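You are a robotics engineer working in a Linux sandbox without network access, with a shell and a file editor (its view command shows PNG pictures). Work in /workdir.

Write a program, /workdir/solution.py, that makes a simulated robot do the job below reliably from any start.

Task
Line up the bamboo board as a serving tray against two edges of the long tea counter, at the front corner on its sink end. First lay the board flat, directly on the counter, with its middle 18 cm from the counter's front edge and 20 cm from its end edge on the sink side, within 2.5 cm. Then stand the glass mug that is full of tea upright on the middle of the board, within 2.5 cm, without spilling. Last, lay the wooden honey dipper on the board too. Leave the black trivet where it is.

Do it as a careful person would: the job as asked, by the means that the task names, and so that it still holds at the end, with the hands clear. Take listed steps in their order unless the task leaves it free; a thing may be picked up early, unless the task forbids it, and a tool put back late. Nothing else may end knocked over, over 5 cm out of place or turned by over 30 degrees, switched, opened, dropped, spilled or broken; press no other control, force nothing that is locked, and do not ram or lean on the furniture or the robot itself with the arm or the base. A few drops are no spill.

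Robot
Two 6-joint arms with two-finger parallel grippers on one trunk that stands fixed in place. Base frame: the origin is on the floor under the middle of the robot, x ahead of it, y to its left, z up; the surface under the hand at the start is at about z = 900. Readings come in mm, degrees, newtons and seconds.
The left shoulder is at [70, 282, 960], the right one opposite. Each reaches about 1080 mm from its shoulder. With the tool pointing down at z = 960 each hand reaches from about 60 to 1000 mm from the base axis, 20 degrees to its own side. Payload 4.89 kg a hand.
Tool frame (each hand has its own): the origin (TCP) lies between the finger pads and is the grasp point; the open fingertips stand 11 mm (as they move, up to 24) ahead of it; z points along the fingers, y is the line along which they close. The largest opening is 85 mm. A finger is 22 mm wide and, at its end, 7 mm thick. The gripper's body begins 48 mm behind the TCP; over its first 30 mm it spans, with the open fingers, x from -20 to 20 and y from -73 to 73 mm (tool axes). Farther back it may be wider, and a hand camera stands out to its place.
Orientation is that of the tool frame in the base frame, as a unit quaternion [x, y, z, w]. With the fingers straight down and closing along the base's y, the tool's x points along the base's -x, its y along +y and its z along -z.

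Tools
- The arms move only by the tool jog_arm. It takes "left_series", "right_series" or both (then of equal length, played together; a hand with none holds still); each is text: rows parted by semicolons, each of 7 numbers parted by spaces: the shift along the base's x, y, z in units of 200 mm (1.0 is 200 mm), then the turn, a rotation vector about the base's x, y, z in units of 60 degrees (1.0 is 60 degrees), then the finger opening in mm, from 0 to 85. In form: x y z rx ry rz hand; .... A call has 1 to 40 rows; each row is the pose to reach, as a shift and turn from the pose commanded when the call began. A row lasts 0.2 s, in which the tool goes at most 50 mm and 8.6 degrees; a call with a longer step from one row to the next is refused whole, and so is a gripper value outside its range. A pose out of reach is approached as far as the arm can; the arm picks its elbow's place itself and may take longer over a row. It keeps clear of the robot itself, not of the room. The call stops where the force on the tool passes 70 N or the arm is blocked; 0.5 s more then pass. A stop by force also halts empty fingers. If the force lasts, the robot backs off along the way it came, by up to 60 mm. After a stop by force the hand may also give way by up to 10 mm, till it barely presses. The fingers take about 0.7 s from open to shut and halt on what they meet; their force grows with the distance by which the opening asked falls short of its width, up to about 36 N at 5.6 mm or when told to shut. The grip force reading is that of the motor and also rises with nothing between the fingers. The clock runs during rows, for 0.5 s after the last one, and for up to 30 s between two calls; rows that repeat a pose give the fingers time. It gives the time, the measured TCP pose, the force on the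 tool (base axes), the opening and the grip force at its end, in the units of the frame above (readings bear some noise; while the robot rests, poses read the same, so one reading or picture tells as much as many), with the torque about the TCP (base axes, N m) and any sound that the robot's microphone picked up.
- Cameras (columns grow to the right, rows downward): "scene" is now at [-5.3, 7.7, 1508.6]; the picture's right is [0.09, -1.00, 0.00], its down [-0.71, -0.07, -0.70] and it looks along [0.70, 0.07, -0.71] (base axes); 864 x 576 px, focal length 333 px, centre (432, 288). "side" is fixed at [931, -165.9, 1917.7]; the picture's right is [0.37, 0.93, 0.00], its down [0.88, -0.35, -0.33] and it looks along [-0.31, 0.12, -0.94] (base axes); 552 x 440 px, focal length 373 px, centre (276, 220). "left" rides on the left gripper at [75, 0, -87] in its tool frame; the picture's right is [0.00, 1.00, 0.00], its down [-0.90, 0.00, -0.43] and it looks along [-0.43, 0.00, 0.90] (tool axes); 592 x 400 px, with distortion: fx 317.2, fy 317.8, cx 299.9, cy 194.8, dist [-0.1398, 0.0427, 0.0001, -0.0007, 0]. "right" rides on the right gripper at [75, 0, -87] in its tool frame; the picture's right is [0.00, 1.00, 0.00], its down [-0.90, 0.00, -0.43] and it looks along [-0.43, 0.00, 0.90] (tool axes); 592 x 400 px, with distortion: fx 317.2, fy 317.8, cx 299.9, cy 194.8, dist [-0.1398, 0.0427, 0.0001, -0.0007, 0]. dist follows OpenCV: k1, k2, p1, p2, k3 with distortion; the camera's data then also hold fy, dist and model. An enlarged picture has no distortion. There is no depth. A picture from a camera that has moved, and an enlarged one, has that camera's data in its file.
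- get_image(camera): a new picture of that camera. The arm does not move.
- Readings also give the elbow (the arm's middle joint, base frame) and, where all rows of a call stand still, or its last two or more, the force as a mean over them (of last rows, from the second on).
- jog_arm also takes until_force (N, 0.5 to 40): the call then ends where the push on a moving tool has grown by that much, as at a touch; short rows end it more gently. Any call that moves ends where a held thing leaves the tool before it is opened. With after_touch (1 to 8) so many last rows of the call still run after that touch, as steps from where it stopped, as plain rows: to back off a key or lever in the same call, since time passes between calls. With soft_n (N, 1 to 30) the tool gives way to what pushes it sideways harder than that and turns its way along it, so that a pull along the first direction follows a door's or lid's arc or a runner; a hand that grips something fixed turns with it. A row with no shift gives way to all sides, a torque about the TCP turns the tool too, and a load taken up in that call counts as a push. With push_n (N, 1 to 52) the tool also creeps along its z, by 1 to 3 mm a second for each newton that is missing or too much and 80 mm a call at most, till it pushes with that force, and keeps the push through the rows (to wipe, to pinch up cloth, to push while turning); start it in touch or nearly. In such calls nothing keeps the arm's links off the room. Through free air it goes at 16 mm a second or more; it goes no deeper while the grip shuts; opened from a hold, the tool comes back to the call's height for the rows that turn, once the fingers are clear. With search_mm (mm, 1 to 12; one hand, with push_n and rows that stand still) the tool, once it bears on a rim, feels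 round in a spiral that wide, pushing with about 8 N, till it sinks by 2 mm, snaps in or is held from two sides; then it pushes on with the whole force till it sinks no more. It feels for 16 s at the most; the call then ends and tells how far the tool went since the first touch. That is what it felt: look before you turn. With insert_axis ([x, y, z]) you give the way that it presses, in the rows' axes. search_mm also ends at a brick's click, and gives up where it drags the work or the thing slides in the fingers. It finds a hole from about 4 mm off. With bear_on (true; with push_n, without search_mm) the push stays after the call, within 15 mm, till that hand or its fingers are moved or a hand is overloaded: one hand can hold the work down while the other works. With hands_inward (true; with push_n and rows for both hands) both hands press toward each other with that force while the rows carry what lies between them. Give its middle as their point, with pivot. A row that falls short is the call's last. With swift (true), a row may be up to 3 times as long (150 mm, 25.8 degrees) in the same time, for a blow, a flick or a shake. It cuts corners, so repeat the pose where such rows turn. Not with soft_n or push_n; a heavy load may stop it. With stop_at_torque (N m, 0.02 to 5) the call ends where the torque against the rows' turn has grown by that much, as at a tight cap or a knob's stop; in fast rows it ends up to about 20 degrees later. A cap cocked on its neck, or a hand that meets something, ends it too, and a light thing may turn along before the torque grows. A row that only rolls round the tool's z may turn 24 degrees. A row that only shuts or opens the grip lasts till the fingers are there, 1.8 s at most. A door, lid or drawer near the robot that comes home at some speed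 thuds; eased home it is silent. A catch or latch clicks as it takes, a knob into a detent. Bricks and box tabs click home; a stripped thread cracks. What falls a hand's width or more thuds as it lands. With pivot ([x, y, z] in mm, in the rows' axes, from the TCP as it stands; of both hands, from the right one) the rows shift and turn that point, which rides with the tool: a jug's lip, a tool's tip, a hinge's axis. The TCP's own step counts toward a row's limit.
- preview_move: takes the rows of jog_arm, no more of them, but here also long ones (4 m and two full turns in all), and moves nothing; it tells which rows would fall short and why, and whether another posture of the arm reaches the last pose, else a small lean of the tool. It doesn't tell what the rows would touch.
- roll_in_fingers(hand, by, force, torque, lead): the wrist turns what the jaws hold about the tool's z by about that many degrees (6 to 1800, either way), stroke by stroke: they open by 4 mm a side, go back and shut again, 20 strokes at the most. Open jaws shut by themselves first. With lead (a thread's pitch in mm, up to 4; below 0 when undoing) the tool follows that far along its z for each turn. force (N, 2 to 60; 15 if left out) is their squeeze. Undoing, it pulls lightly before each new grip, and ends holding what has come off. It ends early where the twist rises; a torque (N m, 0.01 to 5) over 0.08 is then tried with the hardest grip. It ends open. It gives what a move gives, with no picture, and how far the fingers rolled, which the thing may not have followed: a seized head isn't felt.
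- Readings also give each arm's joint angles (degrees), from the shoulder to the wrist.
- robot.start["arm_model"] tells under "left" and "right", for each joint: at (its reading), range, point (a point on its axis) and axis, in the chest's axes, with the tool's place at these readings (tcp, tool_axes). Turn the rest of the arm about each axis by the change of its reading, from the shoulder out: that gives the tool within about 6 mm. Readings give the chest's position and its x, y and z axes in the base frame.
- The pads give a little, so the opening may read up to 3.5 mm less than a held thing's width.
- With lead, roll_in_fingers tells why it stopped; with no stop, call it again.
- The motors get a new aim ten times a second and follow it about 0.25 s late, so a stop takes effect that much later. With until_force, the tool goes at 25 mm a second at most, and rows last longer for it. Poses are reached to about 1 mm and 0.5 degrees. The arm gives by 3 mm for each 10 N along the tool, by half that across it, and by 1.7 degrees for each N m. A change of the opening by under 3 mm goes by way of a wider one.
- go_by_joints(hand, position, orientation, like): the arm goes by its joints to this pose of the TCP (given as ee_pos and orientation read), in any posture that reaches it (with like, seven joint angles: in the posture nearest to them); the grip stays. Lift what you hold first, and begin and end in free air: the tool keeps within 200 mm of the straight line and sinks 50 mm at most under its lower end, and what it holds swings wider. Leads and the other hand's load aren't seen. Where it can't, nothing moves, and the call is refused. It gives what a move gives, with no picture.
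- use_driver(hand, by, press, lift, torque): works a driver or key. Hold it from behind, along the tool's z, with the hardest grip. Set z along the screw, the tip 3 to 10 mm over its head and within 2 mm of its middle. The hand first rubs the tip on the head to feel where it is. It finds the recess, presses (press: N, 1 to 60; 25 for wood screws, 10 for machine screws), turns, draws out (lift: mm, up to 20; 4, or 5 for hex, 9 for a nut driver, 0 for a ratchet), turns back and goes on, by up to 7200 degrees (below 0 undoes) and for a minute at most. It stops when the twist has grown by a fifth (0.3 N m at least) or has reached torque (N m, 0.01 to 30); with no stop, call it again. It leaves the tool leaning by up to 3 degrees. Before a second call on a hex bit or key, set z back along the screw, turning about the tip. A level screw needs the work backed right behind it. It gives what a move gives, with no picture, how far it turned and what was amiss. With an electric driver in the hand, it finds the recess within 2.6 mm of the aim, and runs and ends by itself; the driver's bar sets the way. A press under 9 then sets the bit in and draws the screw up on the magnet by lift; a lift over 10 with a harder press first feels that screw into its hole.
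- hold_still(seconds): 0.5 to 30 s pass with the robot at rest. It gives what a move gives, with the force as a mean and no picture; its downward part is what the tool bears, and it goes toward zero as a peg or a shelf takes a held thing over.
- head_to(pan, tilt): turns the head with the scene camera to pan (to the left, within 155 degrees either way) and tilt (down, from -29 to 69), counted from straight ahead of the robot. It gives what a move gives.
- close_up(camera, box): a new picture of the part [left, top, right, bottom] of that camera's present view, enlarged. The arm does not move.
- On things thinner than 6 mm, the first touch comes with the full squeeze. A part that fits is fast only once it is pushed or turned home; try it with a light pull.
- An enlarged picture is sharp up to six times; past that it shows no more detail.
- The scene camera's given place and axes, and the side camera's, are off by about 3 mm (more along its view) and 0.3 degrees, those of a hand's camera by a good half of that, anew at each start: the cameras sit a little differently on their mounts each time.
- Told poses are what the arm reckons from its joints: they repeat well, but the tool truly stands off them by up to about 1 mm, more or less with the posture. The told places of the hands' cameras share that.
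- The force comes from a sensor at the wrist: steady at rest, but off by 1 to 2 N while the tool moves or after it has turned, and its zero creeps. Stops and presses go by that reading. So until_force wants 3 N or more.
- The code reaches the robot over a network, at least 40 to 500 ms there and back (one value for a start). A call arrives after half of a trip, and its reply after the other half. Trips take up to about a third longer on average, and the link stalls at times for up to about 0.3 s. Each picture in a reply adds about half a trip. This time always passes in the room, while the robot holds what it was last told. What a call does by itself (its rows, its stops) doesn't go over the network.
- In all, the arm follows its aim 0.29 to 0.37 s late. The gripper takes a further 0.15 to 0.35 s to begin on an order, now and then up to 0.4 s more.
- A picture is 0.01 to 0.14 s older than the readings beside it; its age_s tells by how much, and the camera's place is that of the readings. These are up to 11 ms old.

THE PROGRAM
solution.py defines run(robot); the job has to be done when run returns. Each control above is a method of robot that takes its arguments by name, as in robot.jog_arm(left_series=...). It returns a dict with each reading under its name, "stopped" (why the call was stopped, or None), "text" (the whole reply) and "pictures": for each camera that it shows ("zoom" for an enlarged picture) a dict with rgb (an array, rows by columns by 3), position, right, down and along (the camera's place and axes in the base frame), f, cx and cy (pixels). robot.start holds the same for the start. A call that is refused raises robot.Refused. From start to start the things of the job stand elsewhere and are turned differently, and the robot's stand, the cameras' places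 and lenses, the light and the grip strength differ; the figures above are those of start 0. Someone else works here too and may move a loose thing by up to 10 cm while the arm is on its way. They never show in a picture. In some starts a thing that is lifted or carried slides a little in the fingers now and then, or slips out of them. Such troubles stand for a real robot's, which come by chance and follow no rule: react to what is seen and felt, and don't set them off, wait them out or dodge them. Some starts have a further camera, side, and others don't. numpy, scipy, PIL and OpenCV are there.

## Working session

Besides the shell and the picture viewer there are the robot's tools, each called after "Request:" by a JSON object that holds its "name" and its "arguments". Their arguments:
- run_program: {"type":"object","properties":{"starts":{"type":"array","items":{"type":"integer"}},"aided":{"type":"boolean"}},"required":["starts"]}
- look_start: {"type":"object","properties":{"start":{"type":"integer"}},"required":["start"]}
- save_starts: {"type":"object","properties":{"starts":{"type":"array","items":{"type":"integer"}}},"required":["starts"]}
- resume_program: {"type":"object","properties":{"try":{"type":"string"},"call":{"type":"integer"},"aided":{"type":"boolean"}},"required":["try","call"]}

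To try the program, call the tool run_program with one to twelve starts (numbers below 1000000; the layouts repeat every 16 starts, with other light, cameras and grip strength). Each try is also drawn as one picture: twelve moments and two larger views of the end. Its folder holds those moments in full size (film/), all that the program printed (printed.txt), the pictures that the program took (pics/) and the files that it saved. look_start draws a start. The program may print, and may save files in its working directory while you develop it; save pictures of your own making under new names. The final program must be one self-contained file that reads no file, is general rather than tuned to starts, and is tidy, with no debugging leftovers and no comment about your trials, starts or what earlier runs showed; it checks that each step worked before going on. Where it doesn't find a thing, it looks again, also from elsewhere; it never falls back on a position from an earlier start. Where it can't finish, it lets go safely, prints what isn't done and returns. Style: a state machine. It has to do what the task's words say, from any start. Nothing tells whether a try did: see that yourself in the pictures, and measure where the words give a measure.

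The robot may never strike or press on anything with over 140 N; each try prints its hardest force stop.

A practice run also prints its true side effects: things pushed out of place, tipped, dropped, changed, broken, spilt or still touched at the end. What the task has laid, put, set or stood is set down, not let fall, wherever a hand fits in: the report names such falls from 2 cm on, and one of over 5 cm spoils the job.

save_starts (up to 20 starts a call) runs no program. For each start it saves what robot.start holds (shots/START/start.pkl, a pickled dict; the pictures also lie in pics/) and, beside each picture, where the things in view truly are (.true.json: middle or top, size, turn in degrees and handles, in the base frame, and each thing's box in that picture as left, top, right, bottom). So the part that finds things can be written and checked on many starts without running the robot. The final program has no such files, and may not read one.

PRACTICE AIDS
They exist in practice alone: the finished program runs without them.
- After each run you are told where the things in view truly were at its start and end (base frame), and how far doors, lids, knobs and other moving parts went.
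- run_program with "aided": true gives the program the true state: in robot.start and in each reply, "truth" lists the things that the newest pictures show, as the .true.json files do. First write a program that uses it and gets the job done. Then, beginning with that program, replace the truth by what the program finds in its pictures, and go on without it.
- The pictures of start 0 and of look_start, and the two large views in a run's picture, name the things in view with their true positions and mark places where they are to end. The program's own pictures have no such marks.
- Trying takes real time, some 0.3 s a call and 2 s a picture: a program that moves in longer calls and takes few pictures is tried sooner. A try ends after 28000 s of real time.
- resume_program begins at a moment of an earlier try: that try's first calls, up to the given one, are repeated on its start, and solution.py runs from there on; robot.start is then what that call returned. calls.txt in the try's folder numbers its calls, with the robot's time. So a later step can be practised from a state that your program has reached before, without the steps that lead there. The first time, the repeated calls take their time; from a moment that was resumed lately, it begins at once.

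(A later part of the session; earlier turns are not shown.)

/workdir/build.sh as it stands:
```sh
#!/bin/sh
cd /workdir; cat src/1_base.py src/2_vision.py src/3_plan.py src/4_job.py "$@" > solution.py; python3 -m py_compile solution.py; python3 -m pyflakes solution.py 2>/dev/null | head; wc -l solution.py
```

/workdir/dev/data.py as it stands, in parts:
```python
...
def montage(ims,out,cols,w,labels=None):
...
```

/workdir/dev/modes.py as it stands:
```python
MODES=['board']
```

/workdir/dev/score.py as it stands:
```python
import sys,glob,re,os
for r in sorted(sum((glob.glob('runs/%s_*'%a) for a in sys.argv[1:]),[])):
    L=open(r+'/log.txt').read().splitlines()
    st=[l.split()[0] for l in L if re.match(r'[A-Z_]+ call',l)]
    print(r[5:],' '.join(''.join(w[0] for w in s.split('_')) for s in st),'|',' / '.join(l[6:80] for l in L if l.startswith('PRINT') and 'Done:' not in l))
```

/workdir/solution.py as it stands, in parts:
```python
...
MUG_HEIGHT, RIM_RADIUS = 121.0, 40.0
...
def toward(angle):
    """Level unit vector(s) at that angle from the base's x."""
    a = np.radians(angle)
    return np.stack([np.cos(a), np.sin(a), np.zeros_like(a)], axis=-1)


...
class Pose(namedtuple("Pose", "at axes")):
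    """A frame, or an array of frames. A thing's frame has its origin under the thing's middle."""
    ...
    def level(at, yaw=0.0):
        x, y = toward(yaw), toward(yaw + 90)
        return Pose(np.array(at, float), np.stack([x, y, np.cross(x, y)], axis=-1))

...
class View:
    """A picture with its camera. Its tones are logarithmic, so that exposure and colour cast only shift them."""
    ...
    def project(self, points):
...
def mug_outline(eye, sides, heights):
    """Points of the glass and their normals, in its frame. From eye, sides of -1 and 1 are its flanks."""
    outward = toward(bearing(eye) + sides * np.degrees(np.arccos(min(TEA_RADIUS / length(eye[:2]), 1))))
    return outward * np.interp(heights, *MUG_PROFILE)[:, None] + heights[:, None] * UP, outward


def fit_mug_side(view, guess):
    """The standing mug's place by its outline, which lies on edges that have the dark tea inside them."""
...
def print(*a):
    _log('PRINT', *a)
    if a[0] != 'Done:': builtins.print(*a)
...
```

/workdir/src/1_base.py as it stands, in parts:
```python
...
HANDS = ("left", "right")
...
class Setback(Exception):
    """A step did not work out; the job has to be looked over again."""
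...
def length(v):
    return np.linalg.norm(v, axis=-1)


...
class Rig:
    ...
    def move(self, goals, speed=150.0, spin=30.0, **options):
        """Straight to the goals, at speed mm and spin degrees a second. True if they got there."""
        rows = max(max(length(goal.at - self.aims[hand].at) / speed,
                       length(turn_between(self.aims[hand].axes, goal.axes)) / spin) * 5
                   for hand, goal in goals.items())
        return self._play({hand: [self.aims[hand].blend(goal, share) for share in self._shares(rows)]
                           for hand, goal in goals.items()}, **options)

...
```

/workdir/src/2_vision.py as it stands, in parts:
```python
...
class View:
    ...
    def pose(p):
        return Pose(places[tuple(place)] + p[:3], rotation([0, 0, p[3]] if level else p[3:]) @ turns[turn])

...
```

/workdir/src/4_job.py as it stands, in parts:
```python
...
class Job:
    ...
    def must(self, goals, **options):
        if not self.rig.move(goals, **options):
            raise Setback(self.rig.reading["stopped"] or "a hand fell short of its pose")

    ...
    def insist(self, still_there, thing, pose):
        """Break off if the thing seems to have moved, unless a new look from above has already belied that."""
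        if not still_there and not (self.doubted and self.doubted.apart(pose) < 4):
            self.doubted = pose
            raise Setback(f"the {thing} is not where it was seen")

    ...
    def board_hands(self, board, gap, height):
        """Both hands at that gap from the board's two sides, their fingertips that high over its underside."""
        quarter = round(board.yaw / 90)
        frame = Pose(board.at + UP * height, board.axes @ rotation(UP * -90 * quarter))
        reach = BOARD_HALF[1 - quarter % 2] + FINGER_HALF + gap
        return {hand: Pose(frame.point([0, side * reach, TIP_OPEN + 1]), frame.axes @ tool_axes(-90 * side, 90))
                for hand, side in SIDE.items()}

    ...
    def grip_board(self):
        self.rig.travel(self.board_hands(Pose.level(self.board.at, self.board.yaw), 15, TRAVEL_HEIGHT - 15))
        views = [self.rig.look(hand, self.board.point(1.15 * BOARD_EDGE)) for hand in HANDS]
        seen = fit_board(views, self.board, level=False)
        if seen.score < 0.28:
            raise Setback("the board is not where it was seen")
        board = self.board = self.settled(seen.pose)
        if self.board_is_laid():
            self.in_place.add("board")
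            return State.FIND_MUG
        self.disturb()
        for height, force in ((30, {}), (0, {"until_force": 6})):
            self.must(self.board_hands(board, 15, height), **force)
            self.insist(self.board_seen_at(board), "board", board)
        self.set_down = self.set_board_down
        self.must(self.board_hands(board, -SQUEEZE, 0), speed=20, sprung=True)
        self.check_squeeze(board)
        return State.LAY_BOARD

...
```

```bash
cd /workdir && python3 - <<'E'
p='src/4_job.py'; s=open(p).read()
old='''            self.must(self.board_hands(board, 15, height), **force)
            self.insist('''
new='''            beside = self.board_hands(board, 15, height)
            self.rig.move(beside, **force)
            if any(length(self.rig.pose(hand).at - beside[hand].at) > 7 for hand in HANDS):
                raise Setback("the hands did not get down beside the board")
            self.insist('''
assert old in s
open(p,'w').write(s.replace(old,new))
E
./build.sh dev/trace.py dev/modes.py dev/inject.py
```

```text
1449 solution.py
```

Request:
{"name": "run_program", "arguments": {"starts": [90,82], "aided": true}}

```text
start 90: the program ran to its end; ended at 360 s after 123 calls; force stops 0; side effects: none; picture: runs/017_start90/film.png
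truly, at the start (base frame, mm): bamboo board middle [660.0, 250.0, 925.0], turned -90.0 degrees; tea counter top [880.0, 550.0, 900.0], turned -90.0 degrees; glass mug middle [1063.0, -349.0, 961.0], turned -73.0 degrees; bamboo board top [660.0, 250.0, 933.0], turned -93.0 degrees; honey dipper middle [894.0, 6.0, 908.0], turned 161.0 degrees
truly, at the end (base frame, mm): bamboo board middle [681.0, -201.0, 907.0], turned -90.0 degrees; tea counter top [880.0, 550.0, 900.0], turned -90.0 degrees; glass mug middle [687.0, -201.0, 976.0], turned 13.0 degrees; bamboo board top [681.0, -201.0, 915.0], turned -93.0 degrees; honey dipper middle [617.0, -133.0, 923.0], turned -179.0 degrees; tea strainer middle [600.0, 750.0, 924.0], turned -90.0 degrees
truly, parts that move: tea cupboard drawer slides from 0 (shut) to 475 (open) mm: 0 at the start, 0 to 0 on the way, 0 at the end; top drawer unit drawer slides from 0 (shut) to 475 (open) mm: 0 at the start, 0 to 0 on the way, 0 at the end; second drawer unit drawer slides from 0 (shut) to 475 (open) mm: 0 at the start, 0 to 0 on the way, 0 at the end; dial turns from 0 (shut) to 355 (open) degrees: 0 at the start, 0 to 0 on the way, 0 at the end; tap spout turns from 0 (shut) to 60 (open) degrees: 0 at the start, 0 to 0 on the way, 0 at the end
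LAY_BOARD: the board is not between the hands
GRIP_MUG: the mug is not where it was seen

start 82: the program ran to its end; ended at 261 s after 106 calls; force stops 0; side effects: none; picture: runs/017_start82/film.png
truly, at the start (base frame, mm): bamboo board middle [560.0, 250.0, 925.0], turned -90.0 degrees; tea counter top [780.0, 550.0, 900.0], turned -90.0 degrees; glass mug middle [905.0, -317.0, 961.0], turned 131.0 degrees; bamboo board top [560.0, 250.0, 933.0], turned -93.0 degrees; honey dipper middle [675.0, 38.0, 908.0], turned -2.0 degrees; tea cupboard drawer middle [642.0, -75.0, 779.0], slid to 0.0 (shut 0.0, open 475.0)
truly, at the end (base frame, mm): bamboo board middle [584.0, -196.0, 907.0], turned -90.0 degrees; tea counter top [780.0, 550.0, 900.0], turned -90.0 degrees; glass mug middle [579.0, -199.0, 976.0], turned -136.0 degrees; bamboo board top [584.0, -196.0, 915.0], turned -93.0 degrees; honey dipper middle [678.0, -173.0, 923.0], turned -105.0 degrees; tea strainer middle [500.0, 750.0, 924.0], turned -90.0 degrees
truly, parts that move: tea cupboard drawer slides from 0 (shut) to 475 (open) mm: 0 at the start, 0 to 0 on the way, 0 at the end; top drawer unit drawer slides from 0 (shut) to 475 (open) mm: 0 at the start, 0 to 0 on the way, 0 at the end; second drawer unit drawer slides from 0 (shut) to 475 (open) mm: 0 at the start, 0 to 0 on the way, 0 at the end; dial turns from 0 (shut) to 355 (open) degrees: 0 at the start, 0 to 0 on the way, 0 at the end; tap spout turns from 0 (shut) to 60 (open) degrees: 0 at the start, 0 to 0 on the way, 0 at the end
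LAY_BOARD: the board is not between the hands
```

```bash
cd /workdir && python3 dev/score.py 017 2>&1 | cut -c1-300; grep -n -A32 'GRIP_MUG call' runs/017_start90/log.txt | cut -c1-170 | head -70
```

```text
017_start82 S FB GB R FB GB LB FB FM GM SM FM FD GD LD FB FM FD F | INJECT board drop 130 / LAY_BOARD: the board is not between the hands
017_start90 S FB GB R FB GB LB FB FM GM R FB FM GM SM FM FD GD LD FB FM FD F | INJECT board drop 100 / LAY_BOARD: the board is not between the hands / GRIP_MUG: the mug is not where it was seen
55:GRIP_MUG call 55 t 161.6
56-   plan_mug cost 95 right lean 45 held [1061.3 -335.6  899.1] y-24.0 t0.0
57-   fit_mug_side [1083.7 -353.9  899.1] y-72.0 t0.0 s0.55
58-      m 61 r [ 975.5 -297.3  990.2] op 85.3 f [-2.1  1.4  0.8] 
59-   fit_mug_side [1073.9 -351.5  899.1] y-72.0 t0.0 s0.67
60-PRINT GRIP_MUG: the mug is not where it was seen
61-RECOVER call 62 t 177.2
62-FIND_BOARD call 63 t 180.5
63-   fit_board [ 679.8 -201.4  898.8] y-0.3 t0.2 s0.78
64-FIND_MUG call 65 t 184.1
65-   fit_mug_top [1061.6 -335.6  899.1] y-72.0 t0.0 s0.85
66:GRIP_MUG call 67 t 190.4
67-   plan_mug cost 95 right lean 45 held [1061.6 -335.6  899.1] y-24.0 t0.0
68-   fit_mug_side [1085.1 -354.2  899.1] y-72.0 t0.0 s0.55
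69-      m 75 r [ 975.7 -297.6  990.4] op 85.3 f [-2.   1.3  0.7] 
70-   fit_mug_side [1074.  -351.6  899.1] y-72.0 t0.0 s0.67
71-      m 77 r [1053.1 -332.4  989.7] op 85.3 f [-0.2  0.  -0.6] 
72-      m 78 r [1053.  -332.4  990.5] op 74.3 f [ 0.2 -0.2  2.9] 
73-      T 78 glass mug [1065.0, -347.0, 961.0] -72.0 0
74-STAND_MUG call 78 t 220.0
75-      m 79 r [1053.8 -332.6 1017.8] op 74.3 f [-0.5  0.2 -5.9] 
76-      T 79 glass mug [1066.0, -347.0, 988.0] -72.0 0
77-      m 80 r [ 869.1 -275.4 1017.4] op 74.3 f [ 1.6 -1.5 -5.4] 
78-      T 80 glass mug [888.0, -279.0, 987.0] -31.0 0
79-      m 81 r [ 859.4 -272.4 1017.6] op 74.3 f [ 0.4  0.1 -5.1] 
80-      T 81 glass mug [879.0, -275.0, 987.0] -29.0 0
81-      m 82 r [ 675.6 -213.3 1018. ] op 74.1 f [ 1.6 -1.2 -5.2] 
82-      T 82 glass mug [692.0, -202.0, 987.0] 12.0 1
83-      m 83 r [ 670.5 -211.5 1018.2] op 74.1 f [ 0.  -0.7 -5.4] 
84-      T 83 glass mug [687.0, -200.0, 987.0] 13.0 1
85-   fit_held_mug [ 673.2 -205.2  927. ] y63.6 t1.4 s0.87
86-      m 85 r [ 670.5 -211.9 1006.4] op 74.1 f [ 0.  -0.2 -2.3] STOP stopped in row 11 (right hand): the force on the tool changed by as mu
87-      T 85 glass mug [687.0, -200.0, 976.0] 13.0 1
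88-      m 86 r [ 670.5 -211.8 1006.4] op 85.3 f [-0.1  0.5  0.1] 
89-      m 87 r [ 632.1 -287.7 1006.9] op 85.3 f [-0.1 -0.2  0.8] 
90-FIND_MUG call 88 t 256.7
91-   fit_mug_top [ 674.5 -204.5  914.1] y13.0 t0.0 s0.91
92-FIND_DIPPER call 90 t 261.0
93-   spot_dipper [886.1   8.3 899.1] y160.8 t0.0 s0.96
94-   spot_dipper [892.4   8.6 899.1] y161.9 t0.0 s0.99
95-GRIP_DIPPER call 94 t 274.4
96-   plan_dipper cost 103 left lean 20 held [892.4   8.6 899.1] y161.9 t0.0
97-      m 101 l [874.8  14.8 982.4] op 30.4 f [-2.5 -0.4  0.8] 
98-   fit_stem [892.7   9.6 899.1] y161.9 t0.0 s0.99
```

```bash
cd /workdir && ./build.sh && awk 'length>120' solution.py | head; grep -n "open(\|pickle\|log.txt\|truth\|INJECT" solution.py; tail -5 solution.py; md5sum solution.py; cp solution.py dev/clean_v1.py
```

```text
1342 solution.py
        self.way_back = [{hand: aim.shifted(20 * UP - 30 * aim.axes[:, 2])}]


def run(robot):
    Job(robot).run()
457f40488f8062a1ced18f309e985cd3  solution.py
```

Request:
{"name": "run_program", "arguments": {"starts": [112,113,114,115,116,117,118,119,120,121,122,123]}}

```text
start 112: the program ran to its end; ended at 214 s after 84 calls; force stops 0; side effects: none; picture: runs/018_start112/film.png
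truly, at the start (base frame, mm): bamboo board middle [610.0, 250.0, 925.0], turned -90.0 degrees; tea counter top [830.0, 550.0, 900.0], turned -90.0 degrees; glass mug middle [936.0, -178.0, 961.0], turned 50.0 degrees; bamboo board top [610.0, 250.0, 933.0], turned -93.0 degrees; honey dipper middle [959.0, 87.0, 908.0], turned -8.0 degrees; gold jar lid middle [920.0, 170.0, 992.0], turned -102.0 degrees
truly, at the end (base frame, mm): bamboo board middle [633.0, -197.0, 907.0], turned -90.0 degrees; tea counter top [830.0, 550.0, 900.0], turned -90.0 degrees; glass mug middle [630.0, -192.0, 976.0], turned 100.0 degrees; bamboo board top [633.0, -197.0, 915.0], turned -93.0 degrees; honey dipper middle [727.0, -179.0, 923.0], turned -76.0 degrees; tea strainer middle [550.0, 750.0, 924.0], turned -90.0 degrees
truly, parts that move: tea cupboard drawer slides from 0 (shut) to 475 (open) mm: 0 at the start, 0 to 0 on the way, 0 at the end; top drawer unit drawer slides from 0 (shut) to 475 (open) mm: 0 at the start, 0 to 0 on the way, 0 at the end; second drawer unit drawer slides from 0 (shut) to 475 (open) mm: 0 at the start, 0 to 0 on the way, 0 at the end; dial turns from 0 (shut) to 355 (open) degrees: 0 at the start, 0 to 0 on the way, 0 at the end
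Done: laying the bamboo board at the counter's corner
Done: standing the mug of tea on the middle of the board
Done: laying the honey dipper on the board

start 113: the program ran to its end; ended at 226 s after 84 calls; force stops 0; side effects: none; picture: runs/018_start113/film.png
truly, at the start (base frame, mm): bamboo board middle [560.0, 250.0, 925.0], turned -90.0 degrees; tea counter top [780.0, 550.0, 900.0], turned -90.0 degrees; glass mug middle [847.0, -268.0, 961.0], turned 87.0 degrees; bamboo board top [560.0, 250.0, 933.0], turned -93.0 degrees; honey dipper middle [801.0, 117.0, 908.0], turned 3.0 degrees; gold jar lid middle [835.0, 205.0, 992.0], turned -102.0 degrees
truly, at the end (base frame, mm): bamboo board middle [584.0, -198.0, 907.0], turned -90.0 degrees; tea counter top [780.0, 550.0, 900.0], turned -90.0 degrees; glass mug middle [583.0, -192.0, 976.0], turned 109.0 degrees; bamboo board top [584.0, -198.0, 915.0], turned -93.0 degrees; honey dipper middle [682.0, -179.0, 923.0], turned -105.0 degrees; tea strainer middle [500.0, 750.0, 924.0], turned -90.0 degrees
truly, parts that move: tea cupboard drawer slides from 0 (shut) to 475 (open) mm: 0 at the start, 0 to 0 on the way, 0 at the end; top drawer unit drawer slides from 0 (shut) to 475 (open) mm: 0 at the start, 0 to 0 on the way, 0 at the end; second drawer unit drawer slides from 0 (shut) to 475 (open) mm: 0 at the start, 0 to 0 on the way, 0 at the end; dial turns from 0 (shut) to 355 (open) degrees: 0 at the start, 0 to 0 on the way, 0 at the end; tap spout turns from 0 (shut) to 60 (open) degrees: 0 at the start, 0 to 0 on the way, 0 at the end
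Done: laying the bamboo board at the counter's corner
Done: standing the mug of tea on the middle of the board
Done: laying the honey dipper on the board

start 114: the program ran to its end; ended at 225 s after 89 calls; force stops 0; side effects: none; picture: runs/018_start114/film.png
truly, at the start (base frame, mm): bamboo board middle [560.0, 250.0, 925.0], turned -90.0 degrees; tea counter top [780.0, 550.0, 900.0], turned -90.0 degrees; glass mug middle [905.0, -317.0, 961.0], turned 131.0 degrees; bamboo board top [560.0, 250.0, 933.0], turned -93.0 degrees; honey dipper middle [675.0, 38.0, 908.0], turned -2.0 degrees
truly, at the end (base frame, mm): bamboo board middle [584.0, -198.0, 907.0], turned -90.0 degrees; tea counter top [780.0, 550.0, 900.0], turned -90.0 degrees; glass mug middle [582.0, -202.0, 976.0], turned -136.0 degrees; bamboo board top [584.0, -198.0, 915.0], turned -93.0 degrees; honey dipper middle [693.0, -175.0, 923.0], turned -89.0 degrees; tea strainer middle [500.0, 750.0, 924.0], turned -90.0 degrees
truly, parts that move: tea cupboard drawer slides from 0 (shut) to 475 (open) mm: 0 at the start, 0 to 0 on the way, 0 at the end; top drawer unit drawer slides from 0 (shut) to 475 (open) mm: 0 at the start, 0 to 0 on the way, 0 at the end; second drawer unit drawer slides from 0 (shut) to 475 (open) mm: 0 at the start, 0 to 0 on the way, 0 at the end; dial turns from 0 (shut) to 355 (open) degrees: 0 at the start, 0 to 0 on the way, 0 at the end; tap spout turns from 0 (shut) to 60 (open) degrees: 0 at the start, 0 to 0 on the way, 0 at the end
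Done: laying the bamboo board at the counter's corner
Done: standing the mug of tea on the middle of the board
Done: laying the honey dipper on the board

start 115: the program ran to its end; ended at 221 s after 86 calls; force stops 0; side effects: none; picture: runs/018_start115/film.png
truly, at the start (base frame, mm): bamboo board middle [560.0, 250.0, 925.0], turned -90.0 degrees; tea counter top [780.0, 550.0, 900.0], turned -90.0 degrees; glass mug middle [856.0, -82.0, 961.0], turned 170.0 degrees; bamboo board top [560.0, 250.0, 933.0], turned -93.0 degrees; honey dipper middle [902.0, 188.0, 908.0], turned -84.0 degrees; gold jar lid middle [870.0, 366.0, 992.0], turned -102.0 degrees; tea cupboard drawer middle [642.0, -75.0, 779.0], slid to 0.0 (shut 0.0, open 475.0); honey jar middle [870.0, 366.0, 948.0], turned -102.0 degrees
truly, at the end (base frame, mm): bamboo board middle [581.0, -198.0, 907.0], turned -90.0 degrees; tea counter top [780.0, 550.0, 900.0], turned -90.0 degrees; glass mug middle [574.0, -195.0, 976.0], turned -136.0 degrees; bamboo board top [581.0, -198.0, 915.0], turned -93.0 degrees; honey dipper middle [676.0, -176.0, 923.0], turned -104.0 degrees; tea strainer middle [500.0, 750.0, 924.0], turned -90.0 degrees
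truly, parts that move: tea cupboard drawer slides from 0 (shut) to 475 (open) mm: 0 at the start, 0 to 0 on the way, 0 at the end; top drawer unit drawer slides from 0 (shut) to 475 (open) mm: 0 at the start, 0 to 0 on the way, 0 at the end; second drawer unit drawer slides from 0 (shut) to 475 (open) mm: 0 at the start, 0 to 0 on the way, 0 at the end; dial turns from 0 (shut) to 355 (open) degrees: 0 at the start, 0 to 0 on the way, 0 at the end
Done: laying the bamboo board at the counter's corner
Done: standing the mug of tea on the middle of the board
Done: laying the honey dipper on the board

start 116: the program ran to its end; ended at 201 s after 83 calls; force stops 0; side effects: none; picture: runs/018_start116/film.png
truly, at the start (base frame, mm): bamboo board middle [560.0, 200.0, 925.0], turned -90.0 degrees; tea counter top [780.0, 500.0, 900.0], turned -90.0 degrees; glass mug middle [848.0, -288.0, 961.0], turned 172.0 degrees; bamboo board top [560.0, 200.0, 933.0], turned -93.0 degrees; honey dipper middle [816.0, -125.0, 908.0], turned -31.0 degrees; gold jar lid middle [820.0, 155.0, 992.0], turned -102.0 degrees; honey jar middle [820.0, 155.0, 948.0], turned -102.0 degrees
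truly, at the end (base frame, mm): bamboo board middle [582.0, -251.0, 907.0], turned -90.0 degrees; tea counter top [780.0, 500.0, 900.0], turned -90.0 degrees; glass mug middle [577.0, -252.0, 976.0], turned -142.0 degrees; bamboo board top [582.0, -251.0, 915.0], turned -93.0 degrees; honey dipper middle [678.0, -232.0, 923.0], turned -106.0 degrees; tea strainer middle [500.0, 700.0, 924.0], turned -90.0 degrees
truly, parts that move: tea cupboard drawer slides from 0 (shut) to 475 (open) mm: 0 at the start, 0 to 0 on the way, 0 at the end; top drawer unit drawer slides from 0 (shut) to 475 (open) mm: 0 at the start, 0 to 0 on the way, 0 at the end; second drawer unit drawer slides from 0 (shut) to 475 (open) mm: 0 at the start, 0 to 0 on the way, 0 at the end; dial turns from 0 (shut) to 355 (open) degrees: 0 at the start, 0 to 0 on the way, 0 at the end
Done: laying the bamboo board at the counter's corner
Done: standing the mug of tea on the middle of the board
Done: laying the honey dipper on the board

start 117: the program ran to its end; ended at 204 s after 84 calls; force stops 0; side effects: none; picture: runs/018_start117/film.png
truly, at the start (base frame, mm): bamboo board middle [610.0, 300.0, 925.0], turned -90.0 degrees; tea counter top [830.0, 600.0, 900.0], turned -90.0 degrees; glass mug middle [926.0, -181.0, 961.0], turned 46.0 degrees; bamboo board top [610.0, 300.0, 933.0], turned -93.0 degrees; honey dipper middle [875.0, 99.0, 908.0], turned -154.0 degrees
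truly, at the end (base frame, mm): bamboo board middle [632.0, -151.0, 907.0], turned -90.0 degrees; tea counter top [830.0, 600.0, 900.0], turned -90.0 degrees; glass mug middle [634.0, -144.0, 976.0], turned 90.0 degrees; bamboo board top [632.0, -151.0, 915.0], turned -93.0 degrees; honey dipper middle [730.0, -129.0, 923.0], turned -104.0 degrees; tea strainer middle [550.0, 800.0, 924.0], turned -90.0 degrees; trivet middle [610.0, 300.0, 909.0], turned -90.0 degrees
truly, parts that move: tea cupboard drawer slides from 0 (shut) to 475 (open) mm: 0 at the start, 0 to 0 on the way, 0 at the end; top drawer unit drawer slides from 0 (shut) to 475 (open) mm: 0 at the start, 0 to 0 on the way, 0 at the end; second drawer unit drawer slides from 0 (shut) to 475 (open) mm: 0 at the start, 0 to 0 on the way, 0 at the end; dial turns from 0 (shut) to 355 (open) degrees: 0 at the start, 0 to 0 on the way, 0 at the end
Done: laying the bamboo board at the counter's corner
Done: standing the mug of tea on the middle of the board
Done: laying the honey dipper on the board

start 118: the program ran to its end; ended at 212 s after 84 calls; force stops 0; side effects: none; picture: runs/018_start118/film.png
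truly, at the start (base frame, mm): bamboo board middle [560.0, 250.0, 925.0], turned -90.0 degrees; tea counter top [780.0, 550.0, 900.0], turned -90.0 degrees; glass mug middle [854.0, -104.0, 961.0], turned -94.0 degrees; bamboo board top [560.0, 250.0, 933.0], turned -93.0 degrees; honey dipper middle [769.0, 95.0, 908.0], turned 81.0 degrees; gold jar lid middle [870.0, 250.0, 992.0], turned -102.0 degrees; tea strainer middle [500.0, 750.0, 924.0], turned -90.0 degrees; honey jar middle [870.0, 250.0, 948.0], turned -102.0 degrees
truly, at the end (base frame, mm): bamboo board middle [583.0, -196.0, 907.0], turned -90.0 degrees; tea counter top [780.0, 550.0, 900.0], turned -90.0 degrees; glass mug middle [581.0, -201.0, 976.0], turned -102.0 degrees; bamboo board top [583.0, -196.0, 915.0], turned -93.0 degrees; honey dipper middle [686.0, -217.0, 923.0], turned 91.0 degrees; tea strainer middle [500.0, 750.0, 924.0], turned -90.0 degrees
truly, parts that move: tea cupboard drawer slides from 0 (shut) to 475 (open) mm: 0 at the start, 0 to 0 on the way, 0 at the end; top drawer unit drawer slides from 0 (shut) to 475 (open) mm: 0 at the start, 0 to 0 on the way, 0 at the end; second drawer unit drawer slides from 0 (shut) to 475 (open) mm: 0 at the start, 0 to 0 on the way, 0 at the end; dial turns from 0 (shut) to 355 (open) degrees: 0 at the start, 0 to 0 on the way, 0 at the end
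Done: laying the bamboo board at the counter's corner
Done: standing the mug of tea on the middle of the board
Done: laying the honey dipper on the board

start 119: the program ran to its end; ended at 280 s after 98 calls; force stops 0; side effects: none; picture: runs/018_start119/film.png
truly, at the start (base frame, mm): bamboo board middle [610.0, 300.0, 925.0], turned -90.0 degrees; tea counter top [830.0, 600.0, 900.0], turned -90.0 degrees; glass mug middle [993.0, -257.0, 961.0], turned -84.0 degrees; bamboo board top [610.0, 300.0, 933.0], turned -93.0 degrees; honey dipper middle [890.0, 186.0, 908.0], turned -83.0 degrees
truly, at the end (base frame, mm): bamboo board middle [634.0, -148.0, 907.0], turned -89.0 degrees; tea counter top [830.0, 600.0, 900.0], turned -90.0 degrees; glass mug middle [643.0, -148.0, 976.0], turned 18.0 degrees; bamboo board top [634.0, -148.0, 915.0], turned -92.0 degrees; honey dipper middle [530.0, -118.0, 923.0], turned -74.0 degrees; tea strainer middle [550.0, 800.0, 924.0], turned -90.0 degrees; trivet middle [610.0, 300.0, 909.0], turned -90.0 degrees
truly, parts that move: tea cupboard drawer slides from 0 (shut) to 475 (open) mm: 0 at the start, 0 to 0 on the way, 0 at the end; top drawer unit drawer slides from 0 (shut) to 475 (open) mm: 0 at the start, 0 to 0 on the way, 0 at the end; second drawer unit drawer slides from 0 (shut) to 475 (open) mm: 0 at the start, 0 to 0 on the way, 0 at the end; dial turns from 0 (shut) to 355 (open) degrees: 0 at the start, 0 to 0 on the way, 0 at the end; tap spout turns from 0 (shut) to 60 (open) degrees: 0 at the start, 0 to 0 on the way, 0 at the end
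GRIP_MUG: the mug is not where it was seen
Done: laying the bamboo board at the counter's corner
Done: standing the mug of tea on the middle of the board
Done: laying the honey dipper on the board

start 120: the program ran to its end; ended at 216 s after 85 calls; force stops 0; side effects: none; picture: runs/018_start120/film.png
truly, at the start (base frame, mm): bamboo board middle [610.0, 250.0, 925.0], turned -90.0 degrees; tea counter top [830.0, 550.0, 900.0], turned -90.0 degrees; glass mug middle [897.0, -42.0, 961.0], turned -126.0 degrees; bamboo board top [610.0, 250.0, 933.0], turned -93.0 degrees; honey dipper middle [755.0, 24.0, 908.0], turned -178.0 degrees
truly, at the end (base frame, mm): bamboo board middle [630.0, -200.0, 907.0], turned -90.0 degrees; tea counter top [830.0, 550.0, 900.0], turned -90.0 degrees; glass mug middle [628.0, -209.0, 976.0], turned -100.0 degrees; bamboo board top [630.0, -200.0, 915.0], turned -93.0 degrees; honey dipper middle [726.0, -180.0, 923.0], turned -104.0 degrees; tea strainer middle [550.0, 750.0, 924.0], turned -90.0 degrees
truly, parts that move: tea cupboard drawer slides from 0 (shut) to 475 (open) mm: 0 at the start, 0 to 0 on the way, 0 at the end; top drawer unit drawer slides from 0 (shut) to 475 (open) mm: 0 at the start, 0 to 0 on the way, 0 at the end; second drawer unit drawer slides from 0 (shut) to 475 (open) mm: 0 at the start, 0 to 0 on the way, 0 at the end; dial turns from 0 (shut) to 355 (open) degrees: 0 at the start, 0 to 0 on the way, 0 at the end
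Done: laying the bamboo board at the counter's corner
Done: standing the mug of tea on the middle of the board
Done: laying the honey dipper on the board

start 121: the program ran to its end; ended at 224 s after 85 calls; force stops 0; side effects: none; picture: runs/018_start121/film.png
truly, at the start (base frame, mm): bamboo board middle [610.0, 250.0, 925.0], turned -90.0 degrees; tea counter top [830.0, 550.0, 900.0], turned -90.0 degrees; glass mug middle [891.0, -320.0, 961.0], turned 56.0 degrees; bamboo board top [610.0, 250.0, 933.0], turned -93.0 degrees; honey dipper middle [913.0, 5.0, 908.0], turned 130.0 degrees
truly, at the end (base frame, mm): bamboo board middle [628.0, -204.0, 907.0], turned -91.0 degrees; tea counter top [830.0, 550.0, 900.0], turned -90.0 degrees; glass mug middle [625.0, -201.0, 976.0], turned 111.0 degrees; bamboo board top [628.0, -204.0, 915.0], turned -94.0 degrees; honey dipper middle [721.0, -190.0, 923.0], turned 75.0 degrees; tea strainer middle [550.0, 750.0, 924.0], turned -90.0 degrees
truly, parts that move: tea cupboard drawer slides from 0 (shut) to 475 (open) mm: 0 at the start, 0 to 0 on the way, 0 at the end; top drawer unit drawer slides from 0 (shut) to 475 (open) mm: 0 at the start, 0 to 0 on the way, 0 at the end; second drawer unit drawer slides from 0 (shut) to 475 (open) mm: 0 at the start, 0 to 0 on the way, 0 at the end; dial turns from 0 (shut) to 355 (open) degrees: 0 at the start, 0 to 0 on the way, 0 at the end; tap spout turns from 0 (shut) to 60 (open) degrees: 0 at the start, 0 to 0 on the way, 0 at the end
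Done: laying the bamboo board at the counter's corner
Done: standing the mug of tea on the middle of the board
Done: laying the honey dipper on the board

start 122: the program ran to its end; ended at 322 s after 120 calls; force stops 0; side effects: none; picture: runs/018_start122/film.png
truly, at the start (base frame, mm): bamboo board middle [660.0, 250.0, 925.0], turned -90.0 degrees; tea counter top [880.0, 550.0, 900.0], turned -90.0 degrees; glass mug middle [1064.0, -349.0, 961.0], turned -73.0 degrees; bamboo board top [660.0, 250.0, 933.0], turned -93.0 degrees; honey dipper middle [894.0, 7.0, 908.0], turned 161.0 degrees
truly, at the end (base frame, mm): bamboo board middle [680.0, -203.0, 907.0], turned -90.0 degrees; tea counter top [880.0, 550.0, 900.0], turned -90.0 degrees; glass mug middle [688.0, -203.0, 976.0], turned 15.0 degrees; bamboo board top [680.0, -203.0, 915.0], turned -93.0 degrees; honey dipper middle [798.0, -233.0, 923.0], turned -89.0 degrees; tea strainer middle [600.0, 750.0, 924.0], turned -90.0 degrees
truly, parts that move: tea cupboard drawer slides from 0 (shut) to 475 (open) mm: 0 at the start, 0 to 0 on the way, 0 at the end; top drawer unit drawer slides from 0 (shut) to 475 (open) mm: 0 at the start, 0 to 0 on the way, 0 at the end; second drawer unit drawer slides from 0 (shut) to 475 (open) mm: 0 at the start, 0 to 0 on the way, 0 at the end; dial turns from 0 (shut) to 355 (open) degrees: 0 at the start, 0 to 0 on the way, 0 at the end; tap spout turns from 0 (shut) to 60 (open) degrees: 0 at the start, 0 to 0 on the way, 0 at the end
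GRIP_MUG: the mug is not where it was seen
STAND_MUG: the mug sank in the fingers
Done: laying the bamboo board at the counter's corner
Done: standing the mug of tea on the middle of the board
Done: laying the honey dipper on the board

start 123: the program ran to its end; ended at 213 s after 84 calls; force stops 0; side effects: none; picture: runs/018_start123/film.png
truly, at the start (base frame, mm): bamboo board middle [610.0, 250.0, 925.0], turned -90.0 degrees; tea counter top [830.0, 550.0, 900.0], turned -90.0 degrees; glass mug middle [852.0, -154.0, 961.0], turned 0.0 degrees; bamboo board top [610.0, 250.0, 933.0], turned -93.0 degrees; honey dipper middle [875.0, 87.0, 908.0], turned 108.0 degrees; tea cupboard drawer middle [692.0, -75.0, 779.0], slid to 0.0 (shut 0.0, open 475.0)
truly, at the end (base frame, mm): bamboo board middle [628.0, -198.0, 907.0], turned -90.0 degrees; tea counter top [830.0, 550.0, 900.0], turned -90.0 degrees; glass mug middle [630.0, -192.0, 976.0], turned 50.0 degrees; bamboo board top [628.0, -198.0, 915.0], turned -93.0 degrees; honey dipper middle [529.0, -169.0, 923.0], turned 106.0 degrees; tea strainer middle [550.0, 750.0, 924.0], turned -90.0 degrees
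truly, parts that move: tea cupboard drawer slides from 0 (shut) to 475 (open) mm: 0 at the start, 0 to 0 on the way, 0 at the end; top drawer unit drawer slides from 0 (shut) to 475 (open) mm: 0 at the start, 0 to 0 on the way, 0 at the end; second drawer unit drawer slides from 0 (shut) to 475 (open) mm: 0 at the start, 0 to 0 on the way, 0 at the end; dial turns from 0 (shut) to 355 (open) degrees: 0 at the start, 0 to 0 on the way, 0 at the end
Done: laying the bamboo board at the counter's corner
Done: standing the mug of tea on the middle of the board
Done: laying the honey dipper on the board
```

View /workdir/runs/018_start122/film.png

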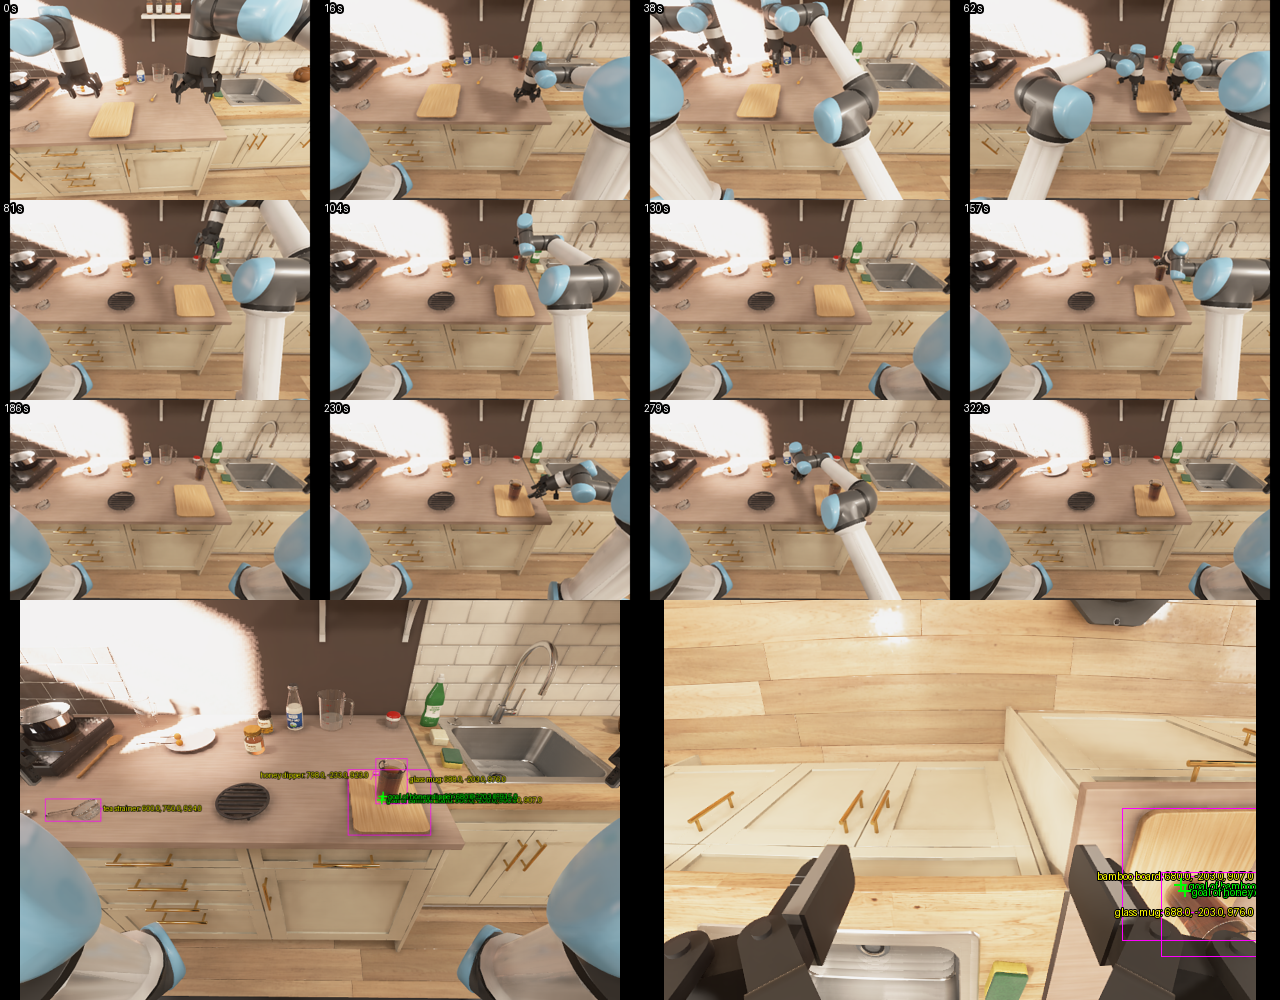

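```bash
cd /workdir; ls runs/018_start122 runs/018_start122/pics | head -70; cat runs/018_start122/printed.txt; sed -n 40,85p runs/018_start122/calls.txt | cut -c1-200
```

```text
runs/018_start122:
calls.txt
film
film.png
pics
printed.txt
solution.py

runs/018_start122/pics:
000_left.json
000_left.png
000_right.json
000_right.png
000_scene.json
000_scene.png
000_side.json
000_side.png
003_scene.json
003_scene.png
005_right.json
005_right.png
014_zoom.json
014_zoom.png
017_zoom.json
017_zoom.png
020_zoom.json
020_zoom.png
021_zoom.json
021_zoom.png
024_zoom.json
024_zoom.png
026_zoom.json
026_zoom.png
040_zoom.json
040_zoom.png
042_zoom.json
042_zoom.png
046_zoom.json
046_zoom.png
047_right.json
047_right.png
049_right.json
049_right.png
052_right.json
052_right.png
054_right.json
054_right.png
058_zoom.json
058_zoom.png
061_zoom.json
061_zoom.png
062_right.json
062_right.png
064_right.json
064_right.png
067_zoom.json
067_zoom.png
069_right.json
069_right.png
072_right.json
072_right.png
086_zoom.json
086_zoom.png
089_zoom.json
089_zoom.png
090_right.json
090_right.png
092_right.json
092_right.png
094_zoom.json
GRIP_MUG: the mug is not where it was seen
STAND_MUG: the mug sank in the fingers
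Done: laying the bamboo board at the counter's corner
Done: standing the mug of tea on the middle of the board
Done: laying the honey dipper on the board
40 107.6 s get_image
41 110.3 s jog_arm
42 113.8 s jog_arm
43 114.2 s close_up
44 119.9 s jog_arm
45 120.2 s close_up
46 121.3 s get_image
47 123.9 s jog_arm
48 124.2 s get_image
49 130.4 s jog_arm
50 130.7 s close_up
51 137.0 s jog_arm
52 137.3 s get_image
53 140.6 s jog_arm
54 141.0 s get_image
55 145.8 s jog_arm
56 148.1 s jog_arm
57 150.5 s jog_arm
58 157.4 s jog_arm
59 159.3 s hold_still
60 161.1 s jog_arm
61 163.0 s jog_arm
62 165.2 s jog_arm
63 167.5 s jog_arm
64 171.3 s jog_arm
65 171.6 s close_up
66 176.9 s jog_arm
67 177.3 s close_up
68 178.2 s get_image
69 181.1 s jog_arm
70 181.5 s get_image
71 186.1 s jog_arm
72 186.5 s close_up
73 192.1 s jog_arm
74 192.4 s get_image
75 195.7 s jog_arm
76 196.1 s get_image
77 200.7 s jog_arm
78 203.1 s jog_arm
79 205.5 s jog_arm
80 207.2 s jog_arm
81 216.2 s jog_arm
82 219.9 s jog_arm
83 220.2 s close_up
84 224.4 s jog_arm
85 226.7 s jog_arm
```

```bash
cd /workdir && cat > dev/t20.py <<'E'
import sys,json,numpy as np,cv2
sys.path.insert(0,'/workdir')
from solution import *
from PIL import Image
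def load(p):
    d=json.load(open(p+'.json')); d['rgb']=np.array(Image.open(p+'.png').convert('RGB')); return d
import glob
for r in ('018_start122','018_start119'):
    print(r,[p.split('/')[-1] for p in sorted(glob.glob(f'runs/{r}/pics/*.png'))][10:30])
print(json.load(open('runs/018_start122/pics/054_right.json')))
E
python3 dev/t20.py 2>&1 | tail; cat dev/data.py | head -50
```

```text
018_start122 ['024_zoom.png', '026_zoom.png', '040_zoom.png', '042_zoom.png', '046_zoom.png', '047_right.png', '049_right.png', '052_right.png', '054_right.png', '058_zoom.png', '061_zoom.png', '062_right.png', '064_right.png', '067_zoom.png', '069_right.png', '072_right.png', '086_zoom.png', '089_zoom.png', '090_right.png', '092_right.png']
018_start119 ['025_zoom.png', '027_zoom.png', '040_zoom.png', '043_zoom.png', '046_zoom.png', '047_right.png', '049_right.png', '052_right.png', '054_right.png', '058_zoom.png', '061_zoom.png', '062_right.png', '064_right.png', '067_zoom.png', '070_right.png', '072_right.png', '081_zoom.png', '088_zoom.png', '091_zoom.png', '093_zoom.png']
{'position': [869.1, -253.5, 1000.0], 'right': [0.4054, 0.9141, -0.0029], 'down': [0.3086, -0.134, 0.9417], 'along': [0.8604, -0.3827, -0.3364], 'f': 317.2, 'cx': 299.9, 'cy': 194.8, 'fy': 317.8, 'dist': [-0.1398, 0.0427, 0.0001, -0.0007, 0], 'model': 'radial', 'age_s': 0.033}
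import glob, pickle, os, cv2, numpy as np
def items(run, tags=None):
    """yield (tag, picture, truth, path)"""
    pk=sorted(glob.glob(run+'/[0-9]*.pkl'))
    pn=[p for p in sorted(glob.glob(run+'/pics/*.png')) if not os.path.basename(p).startswith('000')]
    pn=pn[len(pn)-len(pk):]
    for f,png in zip(pk,pn):
        tag=os.path.basename(f)[4:-4]
        if tags and tag not in tags: continue
        p,T,_=pickle.load(open(f,'rb')); p['rgb']=cv2.imread(png)[...,::-1].copy()
        yield tag,p,T,png
def montage(ims,out,cols,w,labels=None):
    h=max(int(i.shape[0]*w/i.shape[1]) for i in ims)
    M=np.zeros((h*((len(ims)+cols-1)//cols),w*cols,3),np.uint8)
    for k,i in enumerate(ims):
        if i.ndim==2: i=np.dstack([i]*3)
        i=cv2.resize(np.ascontiguousarray(np.nan_to_num(i).clip(0,255).astype(np.uint8)),(w,int(i.shape[0]*w/i.shape[1])),interpolation=cv2.INTER_AREA)
        if labels: cv2.putText(i,str(labels[k]),(2,12),0,.42,(0,0,255),1,cv2.LINE_AA)
        M[(k//cols)*h:(k//cols)*h+i.shape[0],(k%cols)*w:(k%cols+1)*w]=i
    cv2.imwrite(out,M[...,::-1])
if __name__=='__main__':
    import sys
    L=[(r[-3:]+' '+t,p['rgb']) for r in sys.argv[4:] for t,p,_,_ in items(r,sys.argv[3].split(',') if sys.argv[3]!='all' else None)]
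    montage([l[1] for l in L],'pics/a.png',int(sys.argv[1]),int(sys.argv[2]),[l[0] for l in L])
```

```bash
cd /workdir && cat > dev/t20.py <<'E'
import sys,json,numpy as np,cv2
sys.path.insert(0,'/workdir'); sys.path.insert(0,'/workdir/dev')
from solution import *
from data import montage
from PIL import Image
def load(p):
    d=json.load(open(p+'.json')); d['rgb']=np.array(Image.open(p+'.png').convert('RGB')); return d
ims=[]
for r,c,y in (('018_start122',[1064,-349,900],-73),('018_start119',[993,-257,900],-84)):
  at=np.array(c,float)-12*toward(y)
  for n in ('052','054'):
    p=load(f'runs/{r}/pics/{n}_right'); v=View(p)
    s=fit_mug_side(v,Pose.level(at,y)); print(r,n,s.pose.at-at,s.score)
    im=p['rgb'].copy()
    for a,col in ((at,(0,255,0)),(s.pose.at,(255,0,0))):
        flank, foot = np.linspace(8, MUG_HEIGHT - 3, 36), np.linspace(-0.8, 0.8, 24)
        sides, heights = np.r_[np.sign(flank), -np.sign(flank), foot], np.r_[flank, flank, np.full(len(foot), 3)]
        e,_=mug_outline(v.eye-a,sides,heights)
        for q in v.project(a+e): cv2.circle(im,tuple(int(x) for x in q),1,col,-1)
    ims.append(im)
montage(ims,'pics/a.png',2,592)
E
python3 dev/t20.py 2>&1 | tail
```

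```text
018_start122 052 [ 22.46081543 -13.37677002   0.        ] 0.5813832787856679
018_start122 054 [ 25.28643036 -18.85094929   0.        ] 0.6854785482829677
018_start119 052 [ 21.78807068 -14.70928955   0.        ] 0.6074074753535583
018_start119 054 [ 28.47049236 -28.26624203   0.        ] 0.6819325913089298
```

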